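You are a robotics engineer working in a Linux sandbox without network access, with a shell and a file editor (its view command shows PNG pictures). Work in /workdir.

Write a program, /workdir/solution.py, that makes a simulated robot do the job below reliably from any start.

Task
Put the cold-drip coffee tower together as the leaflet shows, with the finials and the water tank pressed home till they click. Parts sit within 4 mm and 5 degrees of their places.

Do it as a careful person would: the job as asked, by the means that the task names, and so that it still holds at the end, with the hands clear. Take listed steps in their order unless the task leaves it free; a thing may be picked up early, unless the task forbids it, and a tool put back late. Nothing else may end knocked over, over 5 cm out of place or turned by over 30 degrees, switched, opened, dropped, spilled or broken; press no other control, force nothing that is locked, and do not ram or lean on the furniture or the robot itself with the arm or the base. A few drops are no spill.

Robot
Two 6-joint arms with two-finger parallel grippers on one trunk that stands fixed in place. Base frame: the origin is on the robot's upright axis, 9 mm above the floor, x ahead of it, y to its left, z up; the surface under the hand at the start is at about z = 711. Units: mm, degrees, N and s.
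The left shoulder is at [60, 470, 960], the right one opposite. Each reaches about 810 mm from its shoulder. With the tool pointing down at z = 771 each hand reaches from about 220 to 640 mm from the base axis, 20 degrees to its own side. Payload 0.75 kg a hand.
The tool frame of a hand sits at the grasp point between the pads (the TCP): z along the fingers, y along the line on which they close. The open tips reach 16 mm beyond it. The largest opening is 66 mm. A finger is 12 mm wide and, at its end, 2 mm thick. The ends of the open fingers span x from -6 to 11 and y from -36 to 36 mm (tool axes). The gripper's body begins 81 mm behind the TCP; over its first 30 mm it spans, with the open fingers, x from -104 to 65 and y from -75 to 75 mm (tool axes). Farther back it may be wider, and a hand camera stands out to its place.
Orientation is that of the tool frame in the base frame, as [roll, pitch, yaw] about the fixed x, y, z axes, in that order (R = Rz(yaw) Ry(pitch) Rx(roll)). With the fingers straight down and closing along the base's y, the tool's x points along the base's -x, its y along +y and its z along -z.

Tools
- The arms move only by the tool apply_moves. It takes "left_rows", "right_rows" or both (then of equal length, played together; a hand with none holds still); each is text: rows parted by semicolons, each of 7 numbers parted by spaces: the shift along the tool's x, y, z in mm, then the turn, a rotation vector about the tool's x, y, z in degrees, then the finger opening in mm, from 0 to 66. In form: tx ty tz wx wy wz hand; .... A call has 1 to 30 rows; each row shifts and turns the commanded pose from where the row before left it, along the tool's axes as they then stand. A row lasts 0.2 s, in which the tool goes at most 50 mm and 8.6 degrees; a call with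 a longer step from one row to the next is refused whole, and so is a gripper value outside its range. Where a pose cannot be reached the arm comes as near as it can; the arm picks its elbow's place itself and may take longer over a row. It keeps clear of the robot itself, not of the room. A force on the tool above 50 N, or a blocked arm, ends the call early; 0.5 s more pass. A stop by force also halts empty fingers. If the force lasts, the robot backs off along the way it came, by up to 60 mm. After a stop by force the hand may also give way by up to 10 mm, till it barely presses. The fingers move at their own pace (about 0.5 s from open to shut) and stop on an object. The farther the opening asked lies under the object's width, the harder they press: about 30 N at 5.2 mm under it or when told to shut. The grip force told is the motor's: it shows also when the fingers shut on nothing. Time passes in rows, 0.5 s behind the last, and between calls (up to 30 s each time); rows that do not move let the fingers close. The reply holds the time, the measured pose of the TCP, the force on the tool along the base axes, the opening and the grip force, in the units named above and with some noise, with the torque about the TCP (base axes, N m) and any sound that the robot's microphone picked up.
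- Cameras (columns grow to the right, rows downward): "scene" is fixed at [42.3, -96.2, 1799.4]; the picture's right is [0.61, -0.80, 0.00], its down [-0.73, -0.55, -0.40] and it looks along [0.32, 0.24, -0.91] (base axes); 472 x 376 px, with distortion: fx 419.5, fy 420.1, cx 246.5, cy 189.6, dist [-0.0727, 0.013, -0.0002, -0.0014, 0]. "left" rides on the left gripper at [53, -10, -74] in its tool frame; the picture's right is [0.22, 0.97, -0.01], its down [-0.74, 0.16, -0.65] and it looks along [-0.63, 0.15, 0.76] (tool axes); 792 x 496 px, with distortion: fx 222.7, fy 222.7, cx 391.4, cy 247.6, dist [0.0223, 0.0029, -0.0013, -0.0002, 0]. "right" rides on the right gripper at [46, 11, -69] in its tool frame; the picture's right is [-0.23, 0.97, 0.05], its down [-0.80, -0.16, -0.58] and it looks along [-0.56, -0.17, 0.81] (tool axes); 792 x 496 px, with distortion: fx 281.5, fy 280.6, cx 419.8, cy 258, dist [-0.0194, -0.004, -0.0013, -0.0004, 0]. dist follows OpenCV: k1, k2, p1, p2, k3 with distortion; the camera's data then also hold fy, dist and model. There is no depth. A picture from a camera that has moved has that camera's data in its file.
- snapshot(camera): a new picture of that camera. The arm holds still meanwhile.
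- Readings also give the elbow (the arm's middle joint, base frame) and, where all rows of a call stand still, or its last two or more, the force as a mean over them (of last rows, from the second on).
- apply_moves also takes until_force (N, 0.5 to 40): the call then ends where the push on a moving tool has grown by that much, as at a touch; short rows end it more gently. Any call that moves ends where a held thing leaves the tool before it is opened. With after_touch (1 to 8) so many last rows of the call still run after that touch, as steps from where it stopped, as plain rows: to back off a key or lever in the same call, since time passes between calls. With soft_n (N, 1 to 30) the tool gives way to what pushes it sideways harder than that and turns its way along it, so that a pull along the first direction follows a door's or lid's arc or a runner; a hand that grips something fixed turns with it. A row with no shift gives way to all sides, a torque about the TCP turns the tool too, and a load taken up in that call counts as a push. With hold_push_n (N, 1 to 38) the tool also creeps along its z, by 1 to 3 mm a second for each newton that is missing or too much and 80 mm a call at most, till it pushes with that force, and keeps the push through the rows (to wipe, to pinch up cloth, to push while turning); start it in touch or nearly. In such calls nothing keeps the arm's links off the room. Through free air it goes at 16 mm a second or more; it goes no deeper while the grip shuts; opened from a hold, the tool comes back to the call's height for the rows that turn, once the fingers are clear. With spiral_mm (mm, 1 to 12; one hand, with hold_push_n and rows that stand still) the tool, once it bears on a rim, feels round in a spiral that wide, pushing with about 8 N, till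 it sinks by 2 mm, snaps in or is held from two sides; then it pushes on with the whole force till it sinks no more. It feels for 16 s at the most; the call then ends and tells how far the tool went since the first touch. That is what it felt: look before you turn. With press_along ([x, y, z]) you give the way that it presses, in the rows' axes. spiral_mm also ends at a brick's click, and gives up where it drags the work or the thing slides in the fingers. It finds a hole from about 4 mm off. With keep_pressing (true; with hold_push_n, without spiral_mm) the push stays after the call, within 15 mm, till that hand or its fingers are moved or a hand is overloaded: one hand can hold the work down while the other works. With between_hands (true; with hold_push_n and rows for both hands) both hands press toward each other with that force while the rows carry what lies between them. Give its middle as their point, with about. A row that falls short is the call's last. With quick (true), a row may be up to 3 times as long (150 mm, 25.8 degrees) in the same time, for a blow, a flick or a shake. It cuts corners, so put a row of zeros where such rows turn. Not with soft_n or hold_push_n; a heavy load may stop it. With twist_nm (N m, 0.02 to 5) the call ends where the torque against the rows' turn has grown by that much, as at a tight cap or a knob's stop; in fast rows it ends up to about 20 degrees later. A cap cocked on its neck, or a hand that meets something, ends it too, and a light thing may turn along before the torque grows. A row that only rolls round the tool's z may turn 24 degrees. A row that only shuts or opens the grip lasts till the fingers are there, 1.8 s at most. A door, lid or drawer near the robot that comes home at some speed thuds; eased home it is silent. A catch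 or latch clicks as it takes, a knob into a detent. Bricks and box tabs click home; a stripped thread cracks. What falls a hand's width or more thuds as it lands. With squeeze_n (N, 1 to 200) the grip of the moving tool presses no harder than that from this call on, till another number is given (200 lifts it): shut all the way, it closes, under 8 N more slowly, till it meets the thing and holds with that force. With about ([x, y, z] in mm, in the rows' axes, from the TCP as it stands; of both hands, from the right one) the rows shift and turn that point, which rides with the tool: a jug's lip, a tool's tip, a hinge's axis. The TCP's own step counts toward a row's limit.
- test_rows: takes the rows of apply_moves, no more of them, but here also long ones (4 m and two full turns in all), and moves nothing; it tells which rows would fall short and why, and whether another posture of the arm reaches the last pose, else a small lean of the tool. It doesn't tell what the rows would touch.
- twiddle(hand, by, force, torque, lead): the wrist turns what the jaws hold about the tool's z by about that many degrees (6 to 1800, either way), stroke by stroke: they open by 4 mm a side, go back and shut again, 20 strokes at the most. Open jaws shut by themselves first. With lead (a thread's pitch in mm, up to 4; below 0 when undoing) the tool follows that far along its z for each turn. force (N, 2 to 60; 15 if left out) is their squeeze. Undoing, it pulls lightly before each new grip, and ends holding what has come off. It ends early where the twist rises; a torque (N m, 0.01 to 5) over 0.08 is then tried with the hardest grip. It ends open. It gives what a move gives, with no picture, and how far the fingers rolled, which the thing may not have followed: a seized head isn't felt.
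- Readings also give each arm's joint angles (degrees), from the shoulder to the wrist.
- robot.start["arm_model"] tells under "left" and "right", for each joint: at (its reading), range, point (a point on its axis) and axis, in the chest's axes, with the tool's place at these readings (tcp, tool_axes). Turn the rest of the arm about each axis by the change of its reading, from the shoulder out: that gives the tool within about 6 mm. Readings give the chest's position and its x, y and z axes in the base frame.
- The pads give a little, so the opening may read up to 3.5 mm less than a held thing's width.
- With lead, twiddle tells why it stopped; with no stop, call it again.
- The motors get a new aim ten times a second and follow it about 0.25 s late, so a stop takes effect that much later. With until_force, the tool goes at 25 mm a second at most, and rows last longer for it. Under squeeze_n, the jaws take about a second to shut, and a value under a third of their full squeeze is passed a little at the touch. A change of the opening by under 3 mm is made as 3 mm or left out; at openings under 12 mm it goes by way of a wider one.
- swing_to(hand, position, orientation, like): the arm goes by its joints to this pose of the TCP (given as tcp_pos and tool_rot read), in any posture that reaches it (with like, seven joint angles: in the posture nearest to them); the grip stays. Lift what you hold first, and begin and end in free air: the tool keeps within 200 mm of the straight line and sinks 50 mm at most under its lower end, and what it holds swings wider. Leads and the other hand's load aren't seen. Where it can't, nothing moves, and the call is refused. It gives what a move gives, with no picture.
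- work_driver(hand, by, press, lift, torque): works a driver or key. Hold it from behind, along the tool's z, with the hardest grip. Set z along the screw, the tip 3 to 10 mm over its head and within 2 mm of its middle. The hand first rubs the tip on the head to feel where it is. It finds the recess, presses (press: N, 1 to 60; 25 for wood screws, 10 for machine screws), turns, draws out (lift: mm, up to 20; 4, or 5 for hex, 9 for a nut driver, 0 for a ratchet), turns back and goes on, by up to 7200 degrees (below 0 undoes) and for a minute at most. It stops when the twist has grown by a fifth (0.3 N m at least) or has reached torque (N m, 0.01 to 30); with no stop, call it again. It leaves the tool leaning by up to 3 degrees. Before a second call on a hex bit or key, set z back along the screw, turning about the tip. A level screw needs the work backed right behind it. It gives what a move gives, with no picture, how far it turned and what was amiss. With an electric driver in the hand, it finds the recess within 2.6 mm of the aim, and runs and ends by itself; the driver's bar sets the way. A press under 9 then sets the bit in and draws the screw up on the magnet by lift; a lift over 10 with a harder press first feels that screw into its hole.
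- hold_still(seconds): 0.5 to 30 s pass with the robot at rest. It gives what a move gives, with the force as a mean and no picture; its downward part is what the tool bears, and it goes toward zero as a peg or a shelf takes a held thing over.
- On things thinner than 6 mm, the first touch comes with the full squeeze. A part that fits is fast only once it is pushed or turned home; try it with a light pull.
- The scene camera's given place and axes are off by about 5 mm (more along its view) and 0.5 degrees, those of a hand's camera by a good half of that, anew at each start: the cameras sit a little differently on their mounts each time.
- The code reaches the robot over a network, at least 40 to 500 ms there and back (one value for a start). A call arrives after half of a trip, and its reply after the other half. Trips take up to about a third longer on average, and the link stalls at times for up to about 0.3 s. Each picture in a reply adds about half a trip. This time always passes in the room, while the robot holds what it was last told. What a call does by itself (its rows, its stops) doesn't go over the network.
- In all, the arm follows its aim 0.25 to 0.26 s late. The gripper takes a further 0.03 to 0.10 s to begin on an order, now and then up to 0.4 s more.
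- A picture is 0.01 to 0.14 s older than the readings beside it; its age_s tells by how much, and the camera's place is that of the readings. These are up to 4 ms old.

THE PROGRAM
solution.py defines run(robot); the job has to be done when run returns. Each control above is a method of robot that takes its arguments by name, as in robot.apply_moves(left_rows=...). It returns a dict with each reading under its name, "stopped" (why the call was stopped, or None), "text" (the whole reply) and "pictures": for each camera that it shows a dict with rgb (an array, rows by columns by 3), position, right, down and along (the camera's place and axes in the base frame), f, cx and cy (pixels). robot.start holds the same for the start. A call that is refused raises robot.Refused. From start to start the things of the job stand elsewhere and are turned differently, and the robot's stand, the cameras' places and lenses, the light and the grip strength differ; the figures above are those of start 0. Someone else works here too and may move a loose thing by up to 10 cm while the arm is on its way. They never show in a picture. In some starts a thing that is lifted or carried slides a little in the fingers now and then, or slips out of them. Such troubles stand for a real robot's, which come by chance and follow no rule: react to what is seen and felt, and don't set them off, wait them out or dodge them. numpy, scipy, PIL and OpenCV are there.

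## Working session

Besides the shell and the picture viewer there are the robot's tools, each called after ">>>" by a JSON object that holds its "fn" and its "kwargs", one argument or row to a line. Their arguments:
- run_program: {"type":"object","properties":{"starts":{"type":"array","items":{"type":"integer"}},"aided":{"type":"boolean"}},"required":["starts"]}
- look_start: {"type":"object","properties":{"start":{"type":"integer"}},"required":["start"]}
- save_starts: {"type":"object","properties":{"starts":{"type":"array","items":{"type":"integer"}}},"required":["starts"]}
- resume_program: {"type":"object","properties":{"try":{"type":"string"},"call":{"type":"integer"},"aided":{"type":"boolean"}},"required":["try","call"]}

Start 0 reads:
time_s: 0.0
left_tcp_pos: [387.0, 460.4, 1043.4]
left_tool_rot: [-179.9, -0.7, 180.0]
left_force: [-0.3, 0.8, -0.2]
left_torque: [0.03, -0.03, -0.02]
left_grip_width: 66.0
left_grip_force: 0.0
left_joint angles: [1.7, -5.5, 0.0, 99.6, 0.1, 86.7, 1.6]
left_elbow: [90.1, 468.9, 1263.8]
right_tcp_pos: [288.3, 16.3, 927.8]
right_tool_rot: [-179.2, -0.3, -179.9]
right_force: [0.8, 0.9, 0.8]
right_torque: [-0.03, 0.0, 0.0]
right_grip_width: 66.0
right_grip_force: 0.1
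right_joint angles: [64.9, 40.8, 0.0, 53.1, 0.0, 86.9, 64.7]
right_elbow: [162.1, -251.9, 1148.1]
chest position: [-0.0, -0.0, 960.0]
chest axes: [[1.0, 0.0, 0.0], [0.0, 1.0, 0.0], [0.0, 0.0, 1.0]]
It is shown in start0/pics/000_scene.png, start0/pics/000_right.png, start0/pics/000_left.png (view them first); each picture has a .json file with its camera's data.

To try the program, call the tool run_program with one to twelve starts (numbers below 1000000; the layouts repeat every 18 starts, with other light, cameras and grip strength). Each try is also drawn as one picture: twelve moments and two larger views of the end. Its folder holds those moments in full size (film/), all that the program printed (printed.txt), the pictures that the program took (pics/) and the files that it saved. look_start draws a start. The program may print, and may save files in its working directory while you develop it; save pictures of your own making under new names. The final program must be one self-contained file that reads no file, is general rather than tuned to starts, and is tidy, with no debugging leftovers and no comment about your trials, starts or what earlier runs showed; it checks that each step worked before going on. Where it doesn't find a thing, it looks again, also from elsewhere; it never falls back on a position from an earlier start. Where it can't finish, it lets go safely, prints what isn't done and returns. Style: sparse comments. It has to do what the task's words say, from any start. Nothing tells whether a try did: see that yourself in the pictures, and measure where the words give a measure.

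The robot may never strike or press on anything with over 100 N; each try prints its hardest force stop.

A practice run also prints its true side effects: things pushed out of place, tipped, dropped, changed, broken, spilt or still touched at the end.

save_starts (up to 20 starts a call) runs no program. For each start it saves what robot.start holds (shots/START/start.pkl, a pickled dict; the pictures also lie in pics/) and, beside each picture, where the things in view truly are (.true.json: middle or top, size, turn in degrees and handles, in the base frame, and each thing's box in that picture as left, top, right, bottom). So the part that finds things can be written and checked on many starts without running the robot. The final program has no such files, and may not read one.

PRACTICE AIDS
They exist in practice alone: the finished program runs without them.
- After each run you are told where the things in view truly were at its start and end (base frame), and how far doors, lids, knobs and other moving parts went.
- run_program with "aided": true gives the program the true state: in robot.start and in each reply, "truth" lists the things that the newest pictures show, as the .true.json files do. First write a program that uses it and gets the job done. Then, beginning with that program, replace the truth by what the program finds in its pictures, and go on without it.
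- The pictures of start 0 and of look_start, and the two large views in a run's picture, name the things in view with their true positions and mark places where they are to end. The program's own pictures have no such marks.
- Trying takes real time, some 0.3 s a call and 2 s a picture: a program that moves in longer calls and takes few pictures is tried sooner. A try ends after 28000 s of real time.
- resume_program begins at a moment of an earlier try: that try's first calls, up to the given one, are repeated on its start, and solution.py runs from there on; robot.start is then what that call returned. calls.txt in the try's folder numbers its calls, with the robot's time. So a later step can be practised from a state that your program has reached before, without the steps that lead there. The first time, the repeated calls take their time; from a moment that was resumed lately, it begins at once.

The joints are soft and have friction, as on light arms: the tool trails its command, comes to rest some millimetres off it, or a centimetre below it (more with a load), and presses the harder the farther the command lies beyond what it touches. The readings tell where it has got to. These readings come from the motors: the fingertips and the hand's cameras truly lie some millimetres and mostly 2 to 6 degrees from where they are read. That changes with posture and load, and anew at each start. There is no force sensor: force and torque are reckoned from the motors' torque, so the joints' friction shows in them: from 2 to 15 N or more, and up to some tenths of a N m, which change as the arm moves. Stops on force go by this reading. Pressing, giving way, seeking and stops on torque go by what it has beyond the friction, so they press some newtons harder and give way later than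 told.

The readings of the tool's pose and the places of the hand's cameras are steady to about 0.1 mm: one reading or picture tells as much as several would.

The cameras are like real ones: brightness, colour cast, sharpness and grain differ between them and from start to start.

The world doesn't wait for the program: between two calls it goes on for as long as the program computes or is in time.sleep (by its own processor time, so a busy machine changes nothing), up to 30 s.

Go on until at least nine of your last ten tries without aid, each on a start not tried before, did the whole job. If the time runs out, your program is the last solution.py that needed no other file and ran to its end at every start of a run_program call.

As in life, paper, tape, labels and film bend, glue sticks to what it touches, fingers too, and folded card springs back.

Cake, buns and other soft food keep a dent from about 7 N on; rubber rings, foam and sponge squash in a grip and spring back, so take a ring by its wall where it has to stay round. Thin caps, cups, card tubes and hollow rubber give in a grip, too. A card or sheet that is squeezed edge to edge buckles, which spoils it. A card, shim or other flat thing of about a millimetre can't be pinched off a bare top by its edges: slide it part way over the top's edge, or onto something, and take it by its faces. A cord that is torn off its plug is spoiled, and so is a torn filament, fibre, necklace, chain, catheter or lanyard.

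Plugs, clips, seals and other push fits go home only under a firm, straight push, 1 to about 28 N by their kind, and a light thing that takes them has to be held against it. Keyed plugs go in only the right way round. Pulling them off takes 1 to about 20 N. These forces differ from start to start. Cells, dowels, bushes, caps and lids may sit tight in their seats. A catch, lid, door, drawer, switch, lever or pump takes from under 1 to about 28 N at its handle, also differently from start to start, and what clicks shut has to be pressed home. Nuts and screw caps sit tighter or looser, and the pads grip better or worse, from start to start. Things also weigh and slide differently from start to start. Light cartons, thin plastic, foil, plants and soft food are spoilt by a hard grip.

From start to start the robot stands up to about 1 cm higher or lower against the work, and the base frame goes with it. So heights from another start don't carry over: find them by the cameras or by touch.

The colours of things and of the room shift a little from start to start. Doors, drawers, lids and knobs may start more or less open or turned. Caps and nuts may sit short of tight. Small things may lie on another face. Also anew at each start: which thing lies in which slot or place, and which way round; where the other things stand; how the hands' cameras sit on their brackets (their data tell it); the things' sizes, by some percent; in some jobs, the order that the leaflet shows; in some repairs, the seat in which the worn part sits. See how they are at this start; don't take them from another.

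```bash
cd /workdir; ls -laR . | head -50; cat start0/pics/*.json; nproc; free -g; python3 -V
```

```text
.:
total 16
drwxr-xr-x  4 agent agent 4096 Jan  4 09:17 .
drwxr-xr-x 22 root  root  4096 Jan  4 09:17 ..
drwxr-xr-x  2 agent agent 4096 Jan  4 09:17 pics
drwxr-xr-x  3 agent agent 4096 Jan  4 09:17 start0

./pics:
total 8
drwxr-xr-x 2 agent agent 4096 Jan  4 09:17 .
drwxr-xr-x 4 agent agent 4096 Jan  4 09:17 ..

./start0:
total 12
drwxr-xr-x 3 agent agent 4096 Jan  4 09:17 .
drwxr-xr-x 4 agent agent 4096 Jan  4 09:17 ..
drwxr-xr-x 2 agent agent 4096 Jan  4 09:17 pics

./start0/pics:
total 1220
drwxr-xr-x 2 agent agent   4096 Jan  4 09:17 .
drwxr-xr-x 3 agent agent   4096 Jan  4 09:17 ..
-rw-r--r-- 1 agent agent    273 Jan  1  1970 000_left.json
-rw-r--r-- 1 agent agent 476732 Jan  1  1970 000_left.png
-rw-r--r-- 1 agent agent    274 Jan  1  1970 000_right.json
-rw-r--r-- 1 agent agent 453175 Jan  1  1970 000_right.png
-rw-r--r-- 1 agent agent    274 Jan  1  1970 000_scene.json
-rw-r--r-- 1 agent agent 292215 Jan  1  1970 000_scene.png
{"position": [335.0, 450.3, 1118.5], "right": [-0.2223, 0.9749, 0.0129], "down": [0.7514, 0.1629, 0.6394], "along": [0.6213, 0.1518, -0.7687], "f": 222.7, "cx": 391.4, "cy": 247.6, "fy": 222.7, "dist": [0.0223, 0.0029, -0.0013, -0.0002, 0], "model": "radial", "age_s": 0.1}{"position": [242.6, 28.7, 997.4], "right": [0.227, 0.9719, -0.0616], "down": [0.8006, -0.1502, 0.5801], "along": [0.5546, -0.181, -0.8122], "f": 281.5, "cx": 419.8, "cy": 258.0, "fy": 280.6, "dist": [-0.0194, -0.004, -0.0013, -0.0004, 0], "model": "radial", "age_s": 0.117}{"position": [42.3, -96.2, 1799.4], "right": [0.6052, -0.7961, 0.0], "down": [-0.7281, -0.5535, -0.4044], "along": [0.3219, 0.2447, -0.9146], "f": 419.5, "cx": 246.5, "cy": 189.6, "fy": 420.1, "dist":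 [-0.0727, 0.013, -0.0002, -0.0014, 0], "model": "radial", "age_s": 0.105}2
               total        used        free      shared  buff/cache   available
Mem:               3           0           3           0           0           3
Swap:              0           0           0
Python 3.13.15
```

View /workdir/start0/pics/000_scene.png

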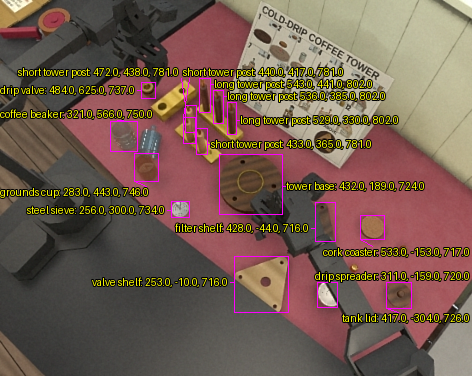

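View /workdir/start0/pics/000_right.png

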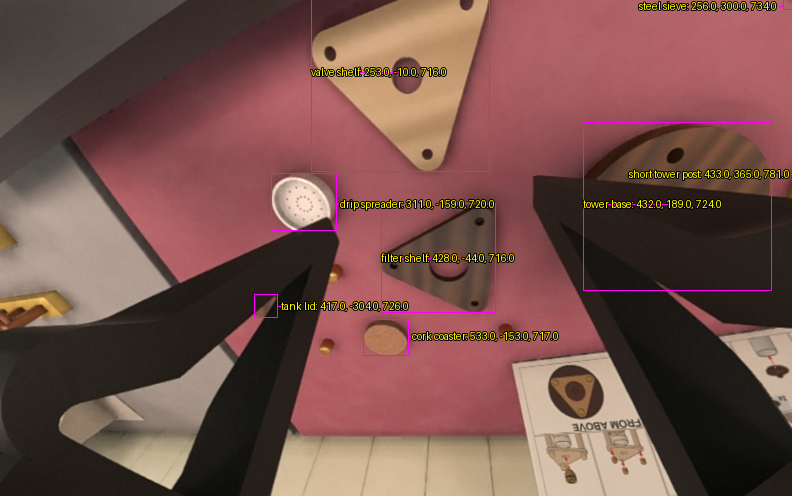

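View /workdir/start0/pics/000_left.png

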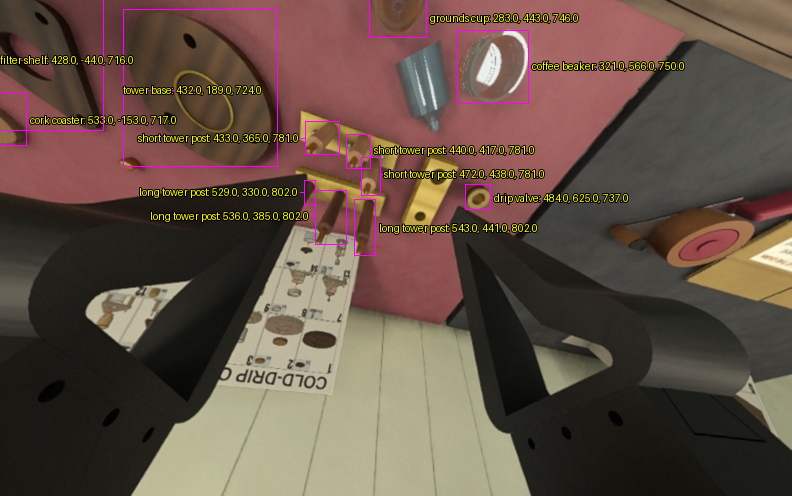

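>>> {"fn": "save_starts", "kwargs": {
  "starts": [0,1,2,3,4,5,6,7,8,9,10,11,12,13,14,15,16,17]
}}

```text
shots/0: start.pkl, pics/000_scene.true.json, pics/000_right.true.json, pics/000_left.true.json
shots/1: start.pkl, pics/000_scene.true.json, pics/000_right.true.json, pics/000_left.true.json
shots/2: start.pkl, pics/000_scene.true.json, pics/000_right.true.json, pics/000_left.true.json
shots/3: start.pkl, pics/000_scene.true.json, pics/000_right.true.json, pics/000_left.true.json
shots/4: start.pkl, pics/000_scene.true.json, pics/000_right.true.json, pics/000_left.true.json
shots/5: start.pkl, pics/000_scene.true.json, pics/000_right.true.json, pics/000_left.true.json
shots/6: start.pkl, pics/000_scene.true.json, pics/000_right.true.json, pics/000_left.true.json
shots/7: start.pkl, pics/000_scene.true.json, pics/000_right.true.json, pics/000_left.true.json
shots/8: start.pkl, pics/000_scene.true.json, pics/000_right.true.json, pics/000_left.true.json
shots/9: start.pkl, pics/000_scene.true.json, pics/000_right.true.json, pics/000_left.true.json
shots/10: start.pkl, pics/000_scene.true.json, pics/000_right.true.json, pics/000_left.true.json
shots/11: start.pkl, pics/000_scene.true.json, pics/000_right.true.json, pics/000_left.true.json
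start 12: the simulator could not run this start; take another
shots/13: start.pkl, pics/000_scene.true.json, pics/000_right.true.json, pics/000_left.true.json
shots/14: start.pkl, pics/000_scene.true.json, pics/000_right.true.json, pics/000_left.true.json
shots/15: start.pkl, pics/000_scene.true.json, pics/000_right.true.json, pics/000_left.true.json
shots/16: start.pkl, pics/000_scene.true.json, pics/000_right.true.json, pics/000_left.true.json
shots/17: start.pkl, pics/000_scene.true.json, pics/000_right.true.json, pics/000_left.true.json
```

```bash
cd /workdir; ls shots/0/pics; for c in scene right left; do cat shots/0/pics/000_$c.true.json; echo; done; python3 -c "
import pickle
d=pickle.load(open('shots/0/start.pkl','rb'))
for k,v in d.items():
    if k=='pictures':
        for c,p in v.items(): print(c,{a:(b.shape if hasattr(b,'shape') and a=='rgb' else b) for a,b in p.items()})
    else: print(k,repr(v))
"; pip list 2>/dev/null; which gcc g++ cc clang
```

```text
000_left.json
000_left.png
000_left.true.json
000_right.json
000_right.png
000_right.true.json
000_scene.json
000_scene.png
000_scene.true.json
{"time_s": 0.0, "things": [{"name": "tower base", "centre": [432.0, 189.0, 724.0], "size": [176.0, 176.0, 27.0], "yaw": -33.0, "tilt": 0, "foot_top_z": [711.0, 738.0], "box": [219, 154, 282, 214]}, {"name": "cork coaster", "centre": [533.0, -153.0, 717.0], "size": [64.0, 64.0, 13.0], "yaw": 105.0, "tilt": 0, "foot_top_z": [711.0, 724.0], "box": [360, 215, 384, 239]}, {"name": "coffee beaker", "centre": [321.0, 566.0, 750.0], "size": [60.0, 60.0, 77.0], "yaw": -93.0, "tilt": 0, "foot_top_z": [711.0, 788.0], "box": [110, 121, 137, 151]}, {"name": "long tower post", "centre": [543.0, 441.0, 802.0], "size": [21.0, 21.0, 164.0], "yaw": -97.0, "tilt": 0, "foot_top_z":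 [720.0, 884.0], "box": [199, 78, 210, 112]}, {"name": "short tower post", "centre": [433.0, 365.0, 781.0], "size": [21.0, 21.0, 118.0], "yaw": -102.0, "tilt": 0, "foot_top_z": [722.0, 840.0], "box": [196, 128, 207, 154]}, {"name": "long tower post", "centre": [536.0, 385.0, 802.0], "size": [21.0, 21.0, 164.0], "yaw": -97.0, "tilt": 0, "foot_top_z": [720.0, 884.0], "box": [213, 90, 223, 123]}, {"name": "short tower post", "centre": [440.0, 417.0, 781.0], "size": [21.0, 21.0, 118.0], "yaw": -80.0, "tilt": 0, "foot_top_z": [722.0, 840.0], "box": [183, 117, 195, 143]}, {"name": "long tower post", "centre": [529.0, 330.0, 802.0], "size": [21.0, 21.0, 164.0], "yaw": -97.0, "tilt": 0, "foot_top_z": [720.0, 884.0], "box": [227, 102, 236, 134]}, {"name": "short tower post", "centre": [472.0, 438.0, 781.0], "size": [21.0, 21.0, 118.0], "yaw": -99.0, "tilt": 0, "foot_top_z": [722.0, 840.0], "box": [185, 105, 196, 132]}, {"name": "filter shelf", "centre": [428.0, -44.0, 716.0], "size": [147.0, 132.0, 11.0], "yaw": 164.0, "tilt": 0, "foot_top_z": [711.0, 722.0], "box": [315, 202, 335, 241]}, {"name": "valve shelf", "centre": [253.0, -10.0, 716.0], "size": [147.0, 132.0, 11.0], "yaw": -93.0, "tilt": 0, "foot_top_z": [711.0, 722.0], "box": [234, 256, 288, 312]}, {"name": "grounds cup", "centre": [283.0, 443.0, 746.0], "size": [58.0, 58.0, 71.0], "yaw": 50.0, "tilt": 0, "foot_top_z": [711.0, 782.0], "box": [134, 153, 158, 181]}, {"name": "steel sieve", "centre": [256.0, 300.0, 734.0], "size": [48.0, 48.0, 47.0], "yaw": 68.0, "tilt": 0, "foot_top_z": [711.0, 758.0], "box": [171, 201, 189, 217]}, {"name": "drip spreader", "centre": [311.0, -159.0, 720.0], "size": [64.0, 64.0, 18.0], "yaw": 86.0, "tilt": 0, "foot_top_z": [711.0, 729.0], "box": [317, 282, 337, 307]}, {"name": "drip valve",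 "centre": [484.0, 625.0, 737.0], "size": [36.0, 36.0, 51.0], "yaw": 171.0, "tilt": 0, "foot_top_z": [711.0, 763.0], "box": [141, 82, 155, 98]}, {"name": "tank lid", "centre": [417.0, -304.0, 726.0], "size": [64.0, 64.0, 30.0], "yaw": -33.0, "tilt": 0, "foot_top_z": [711.0, 741.0], "box": [386, 282, 411, 308]}]}
{"time_s": 0.0, "things": [{"name": "tower base", "centre": [432.0, 189.0, 724.0], "size": [176.0, 176.0, 27.0], "yaw": -33.0, "tilt": 0, "foot_top_z": [711.0, 738.0], "box": [583, 122, 771, 290]}, {"name": "cork coaster", "centre": [533.0, -153.0, 717.0], "size": [64.0, 64.0, 13.0], "yaw": 105.0, "tilt": 0, "foot_top_z": [711.0, 724.0], "box": [363, 319, 408, 355]}, {"name": "coffee beaker", "centre": [321.0, 566.0, 750.0], "size": [60.0, 60.0, 77.0], "yaw": -93.0, "tilt": 0, "foot_top_z": [711.0, 788.0]}, {"name": "long tower post", "centre": [543.0, 441.0, 802.0], "size": [21.0, 21.0, 164.0], "yaw": -97.0, "tilt": 0, "foot_top_z": [720.0, 884.0]}, {"name": "short tower post", "centre": [433.0, 365.0, 781.0], "size": [21.0, 21.0, 118.0], "yaw": -102.0, "tilt": 0, "foot_top_z": [722.0, 840.0], "box": [842, 159, 863, 189]}, {"name": "long tower post", "centre": [536.0, 385.0, 802.0], "size": [21.0, 21.0, 164.0], "yaw": -97.0, "tilt": 0, "foot_top_z": [720.0, 884.0]}, {"name": "short tower post", "centre": [440.0, 417.0, 781.0], "size": [21.0, 21.0, 118.0], "yaw": -80.0, "tilt": 0, "foot_top_z": [722.0, 840.0]}, {"name": "long tower post", "centre": [529.0, 330.0, 802.0], "size": [21.0, 21.0, 164.0], "yaw": -97.0, "tilt": 0, "foot_top_z": [720.0, 884.0]}, {"name": "short tower post", "centre": [472.0, 438.0, 781.0], "size": [21.0, 21.0, 118.0], "yaw": -99.0, "tilt": 0, "foot_top_z": [722.0, 840.0]}, {"name": "filter shelf", "centre": [428.0, -44.0, 716.0], "size":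 [147.0, 132.0, 11.0], "yaw": 164.0, "tilt": 0, "foot_top_z": [711.0, 722.0], "box": [381, 203, 495, 312]}, {"name": "valve shelf", "centre": [253.0, -10.0, 716.0], "size": [147.0, 132.0, 11.0], "yaw": -93.0, "tilt": 0, "foot_top_z": [711.0, 722.0], "box": [311, -26, 489, 171]}, {"name": "grounds cup", "centre": [283.0, 443.0, 746.0], "size": [58.0, 58.0, 71.0], "yaw": 50.0, "tilt": 0, "foot_top_z": [711.0, 782.0]}, {"name": "steel sieve", "centre": [256.0, 300.0, 734.0], "size": [48.0, 48.0, 47.0], "yaw": 68.0, "tilt": 0, "foot_top_z": [711.0, 758.0], "box": [783, -20, 831, 9]}, {"name": "drip spreader", "centre": [311.0, -159.0, 720.0], "size": [64.0, 64.0, 18.0], "yaw": 86.0, "tilt": 0, "foot_top_z": [711.0, 729.0], "box": [271, 173, 336, 230]}, {"name": "drip valve", "centre": [484.0, 625.0, 737.0], "size": [36.0, 36.0, 51.0], "yaw": 171.0, "tilt": 0, "foot_top_z": [711.0, 763.0]}, {"name": "tank lid", "centre": [417.0, -304.0, 726.0], "size": [64.0, 64.0, 30.0], "yaw": -33.0, "tilt": 0, "foot_top_z": [711.0, 741.0], "box": [254, 294, 277, 317]}]}
{"time_s": 0.0, "things": [{"name": "tower base", "centre": [432.0, 189.0, 724.0], "size": [176.0, 176.0, 27.0], "yaw": -33.0, "tilt": 0, "foot_top_z": [711.0, 738.0], "box": [123, 9, 277, 166]}, {"name": "cork coaster", "centre": [533.0, -153.0, 717.0], "size": [64.0, 64.0, 13.0], "yaw": 105.0, "tilt": 0, "foot_top_z": [711.0, 724.0], "box": [-42, 92, 26, 145]}, {"name": "coffee beaker", "centre": [321.0, 566.0, 750.0], "size": [60.0, 60.0, 77.0], "yaw": -93.0, "tilt": 0, "foot_top_z": [711.0, 788.0], "box": [457, 30, 528, 103]}, {"name": "long tower post", "centre": [543.0, 441.0, 802.0], "size": [21.0, 21.0, 164.0], "yaw": -97.0, "tilt": 0, "foot_top_z": [720.0, 884.0], "box": [354, 199, 375, 255]}, {"name": "short tower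 post", "centre": [433.0, 365.0, 781.0], "size": [21.0, 21.0, 118.0], "yaw": -102.0, "tilt": 0, "foot_top_z": [722.0, 840.0], "box": [305, 121, 339, 154]}, {"name": "long tower post", "centre": [536.0, 385.0, 802.0], "size": [21.0, 21.0, 164.0], "yaw": -97.0, "tilt": 0, "foot_top_z": [720.0, 884.0], "box": [315, 190, 346, 244]}, {"name": "short tower post", "centre": [440.0, 417.0, 781.0], "size": [21.0, 21.0, 118.0], "yaw": -80.0, "tilt": 0, "foot_top_z": [722.0, 840.0], "box": [346, 134, 370, 168]}, {"name": "long tower post", "centre": [529.0, 330.0, 802.0], "size": [21.0, 21.0, 164.0], "yaw": -97.0, "tilt": 0, "foot_top_z": [720.0, 884.0], "box": [304, 180, 315, 205]}, {"name": "short tower post", "centre": [472.0, 438.0, 781.0], "size": [21.0, 21.0, 118.0], "yaw": -99.0, "tilt": 0, "foot_top_z": [722.0, 840.0], "box": [361, 157, 380, 195]}, {"name": "filter shelf", "centre": [428.0, -44.0, 716.0], "size": [147.0, 132.0, 11.0], "yaw": 164.0, "tilt": 0, "foot_top_z": [711.0, 722.0], "box": [-53, -11, 103, 130]}, {"name": "valve shelf", "centre": [253.0, -10.0, 716.0], "size": [147.0, 132.0, 11.0], "yaw": -93.0, "tilt": 0, "foot_top_z": [711.0, 722.0]}, {"name": "grounds cup", "centre": [283.0, 443.0, 746.0], "size": [58.0, 58.0, 71.0], "yaw": 50.0, "tilt": 0, "foot_top_z": [711.0, 782.0], "box": [369, -6, 426, 37]}, {"name": "steel sieve", "centre": [256.0, 300.0, 734.0], "size": [48.0, 48.0, 47.0], "yaw": 68.0, "tilt": 0, "foot_top_z": [711.0, 758.0]}, {"name": "drip spreader", "centre": [311.0, -159.0, 720.0], "size": [64.0, 64.0, 18.0], "yaw": 86.0, "tilt": 0, "foot_top_z": [711.0, 729.0]}, {"name": "drip valve", "centre": [484.0, 625.0, 737.0], "size": [36.0, 36.0, 51.0], "yaw": 171.0, "tilt": 0, "foot_top_z": [711.0, 763.0], "box": [465, 184, 490, 209]}, {"name":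 "tank lid", "centre": [417.0, -304.0, 726.0], "size": [64.0, 64.0, 30.0], "yaw": -33.0, "tilt": 0, "foot_top_z": [711.0, 741.0]}]}
stopped None
text 'time_s: 0.0\nleft_tcp_pos: [387.0, 460.4, 1043.4]\nleft_tool_rot: [-179.9, -0.7, 180.0]\nleft_force: [-0.3, 0.8, -0.2]\nleft_torque: [0.03, -0.03, -0.02]\nleft_grip_width: 66.0\nleft_grip_force: 0.0\nleft_joint angles: [1.7, -5.5, 0.0, 99.6, 0.1, 86.7, 1.6]\nleft_elbow: [90.1, 468.9, 1263.8]\nright_tcp_pos: [288.3, 16.3, 927.8]\nright_tool_rot: [-179.2, -0.3, -179.9]\nright_force: [0.8, 0.9, 0.8]\nright_torque: [-0.03, 0.0, 0.0]\nright_grip_width: 66.0\nright_grip_force: 0.1\nright_joint angles: [64.9, 40.8, 0.0, 53.1, 0.0, 86.9, 64.7]\nright_elbow: [162.1, -251.9, 1148.1]\nchest position: [-0.0, -0.0, 960.0]\nchest axes: [[1.0, 0.0, 0.0], [0.0, 1.0, 0.0], [0.0, 0.0, 1.0]]'
time_s 0.0
left_tcp_pos [387.0, 460.4, 1043.4]
left_tool_rot [-179.9, -0.7, 180.0]
left_force [-0.3, 0.8, -0.2]
left_torque [0.03, -0.03, -0.02]
left_grip_width 66.0
left_grip_force 0.0
left_joint angles [1.7, -5.5, 0.0, 99.6, 0.1, 86.7, 1.6]
left_elbow [90.1, 468.9, 1263.8]
right_tcp_pos [288.3, 16.3, 927.8]
right_tool_rot [-179.2, -0.3, -179.9]
right_force [0.8, 0.9, 0.8]
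right_torque [-0.03, 0.0, 0.0]
right_grip_width 66.0
right_grip_force 0.1
right_joint angles [64.9, 40.8, 0.0, 53.1, 0.0, 86.9, 64.7]
right_elbow [162.1, -251.9, 1148.1]
chest position [-0.0, -0.0, 960.0]
chest axes [[1.0, 0.0, 0.0], [0.0, 1.0, 0.0], [0.0, 0.0, 1.0]]
scene {'position': array([  42.3,  -96.2, 1799.4]), 'right': array([ 0.6052, -0.7961,  0.    ]), 'down': array([-0.7281, -0.5535, -0.4044]), 'along': array([ 0.3219,  0.2447, -0.9146]), 'f': 419.5, 'cx': 246.5, 'cy': 189.6, 'fy': 420.1, 'dist': array([-0.0727,  0.013 , -0.0002, -0.0014,  0.    ]), 'model': 'radial', 'age_s': 0.105, 'rgb': (376, 472, 3)}
right {'position': array([242.6,  28.7, 997.4]), 'right': array([ 0.227 ,  0.9719, -0.0616]), 'down': array([ 0.8006, -0.1502,  0.5801]), 'along': array([ 0.5546, -0.181 , -0.8122]), 'f': 281.5, 'cx': 419.8, 'cy': 258.0, 'fy': 280.6, 'dist': array([-0.0194, -0.004 , -0.0013, -0.0004,  0.    ]), 'model': 'radial', 'age_s': 0.117, 'rgb': (496, 792, 3)}
left {'position': array([ 335. ,  450.3, 1118.5]), 'right': array([-0.2223,  0.9749,  0.0129]), 'down': array([0.7514, 0.1629, 0.6394]), 'along': array([ 0.6213,  0.1518, -0.7687]), 'f': 222.7, 'cx': 391.4, 'cy': 247.6, 'fy': 222.7, 'dist': array([ 0.0223,  0.0029, -0.0013, -0.0002,  0.    ]), 'model': 'radial', 'age_s': 0.1, 'rgb': (496, 792, 3)}
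arm_model {'left': {'at': [1.66, -5.52, 0.0, 99.58, 0.08, 86.69, 1.59], 'range': [[-175.0, 175.0], [-104.0, 70.0], [0.0, 0.0], [2.0, 178.0], [-175.0, 175.0], [-105.0, 126.0], [-175.0, 175.0]], 'point': [[60.0, 470.0, -48.0], [60.0, 470.0, 0.0], [60.0, 470.0, 0.0], [90.4, 469.1, 304.3], [289.8, 463.3, 290.2], [389.5, 460.5, 283.1], [388.1, 460.4, 178.4]], 'axis': [[0.0, 0.0, -1.0], [0.0289, 0.9996, 0.0], [0.0, 0.0, 0.0], [0.0289, 0.9996, 0.0], [-0.9971, 0.0289, 0.0708], [0.0288, 0.9996, -0.0014], [0.013, 0.001, 0.9999]], 'slides': [False, False, False, False, False, False, False], 'tcp': [387.0, 460.3, 83.4], 'tool_axes': [[-0.9999, 0.0003, 0.0123], [0.0003, 1.0, -0.001], [-0.0123, -0.001, -0.9999]]}, 'right': {'at': [64.86, 40.8, 0.0, 53.12, 0.01, 86.94, 64.7], 'range': [[-175.0, 175.0], [-104.0, 70.0], [0.0, 0.0], [2.0, 178.0], [-175.0, 175.0], [-105.0, 126.0], [-175.0, 175.0]], 'point': [[60.0, -470.0, -48.1], [60.0, -470.0, 0.0], [60.0, -470.0, 0.0], [162.4, -251.7, 188.2], [247.2, -71.1, 174.5], [289.6, 19.2, 167.7], [288.9, 17.8, 62.9]], 'axis': [[0.0, 0.0, 1.0], [-0.9053, 0.4248, 0.0], [0.0, 0.0, 0.0], [-0.9053, 0.4248, 0.0], [0.4238, 0.9032, -0.0684], [-0.9053, 0.4248, 0.0001], [-0.0065, -0.0135, -0.9999]], 'slides': [False, False, False, False, False, False, False], 'tcp': [288.4, 16.5, -32.1], 'tool_axes': [[-1.0, -0.002, 0.0057], [-0.0021, 0.9999, -0.0135], [-0.0057, -0.0135, -0.9999]]}}which: no gcc in (/usr/local/sbin:/usr/local/bin:/usr/sbin:/usr/bin:/sbin:/bin)
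which: no g++ in (/usr/local/sbin:/usr/local/bin:/usr/sbin:/usr/bin:/sbin:/bin)
which: no cc in (/usr/local/sbin:/usr/local/bin:/usr/sbin:/usr/bin:/sbin:/bin)
which: no clang in (/usr/local/sbin:/usr/local/bin:/usr/sbin:/usr/bin:/sbin:/bin)
```

```bash
cd /workdir; python3 -c "
import numpy,scipy,cv2,PIL
print(numpy.__version__,scipy.__version__,cv2.__version__,PIL.__version__)
import site,os
for p in site.getsitepackages(): print(p,os.listdir(p) if os.path.exists(p) else None)
"; lscpu | head -30; mkdir -p v; python3 -c "
import cv2,numpy as np,glob
S=[0,1,2,3,4,5,6,7,8,9,10,11,13,14,15,16,17]
ims=[cv2.imread(f'shots/{s}/pics/000_scene.png') for s in S]
for s,i in zip(S,ims): print(s,i.shape, cv2.imread(f'shots/{s}/pics/000_left.png').shape,cv2.imread(f'shots/{s}/pics/000_right.png').shape)
for k in range(0,18,6):
    g=[cv2.resize(i,(660,526),interpolation=cv2.INTER_CUBIC) for i in ims[k:k+6]]
    while len(g)<6: g.append(g[0]*0)
    cv2.imwrite(f'v/sc{k}.png',np.vstack([np.hstack(g[:3]),np.hstack(g[3:])]))
"
```

```text
2.3.5 1.16.1 4.12.0 12.3.0
0 (376, 472, 3) (496, 792, 3) (496, 792, 3)
1 (376, 472, 3) (496, 792, 3) (496, 792, 3)
2 (376, 472, 3) (496, 792, 3) (496, 792, 3)
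3 (376, 472, 3) (496, 792, 3) (496, 792, 3)
4 (376, 472, 3) (496, 792, 3) (496, 792, 3)
5 (376, 472, 3) (496, 792, 3) (496, 792, 3)
6 (376, 472, 3) (496, 792, 3) (496, 792, 3)
7 (376, 472, 3) (496, 792, 3) (496, 792, 3)
8 (376, 472, 3) (496, 792, 3) (496, 792, 3)
9 (376, 472, 3) (496, 792, 3) (496, 792, 3)
10 (376, 472, 3) (496, 792, 3) (496, 792, 3)
11 (376, 472, 3) (496, 792, 3) (496, 792, 3)
13 (376, 472, 3) (496, 792, 3) (496, 792, 3)
14 (376, 472, 3) (496, 792, 3) (496, 792, 3)
15 (376, 472, 3) (496, 792, 3) (496, 792, 3)
16 (376, 472, 3) (496, 792, 3) (496, 792, 3)
17 (376, 472, 3) (496, 792, 3) (496, 792, 3)bash: lscpu: command not found
```

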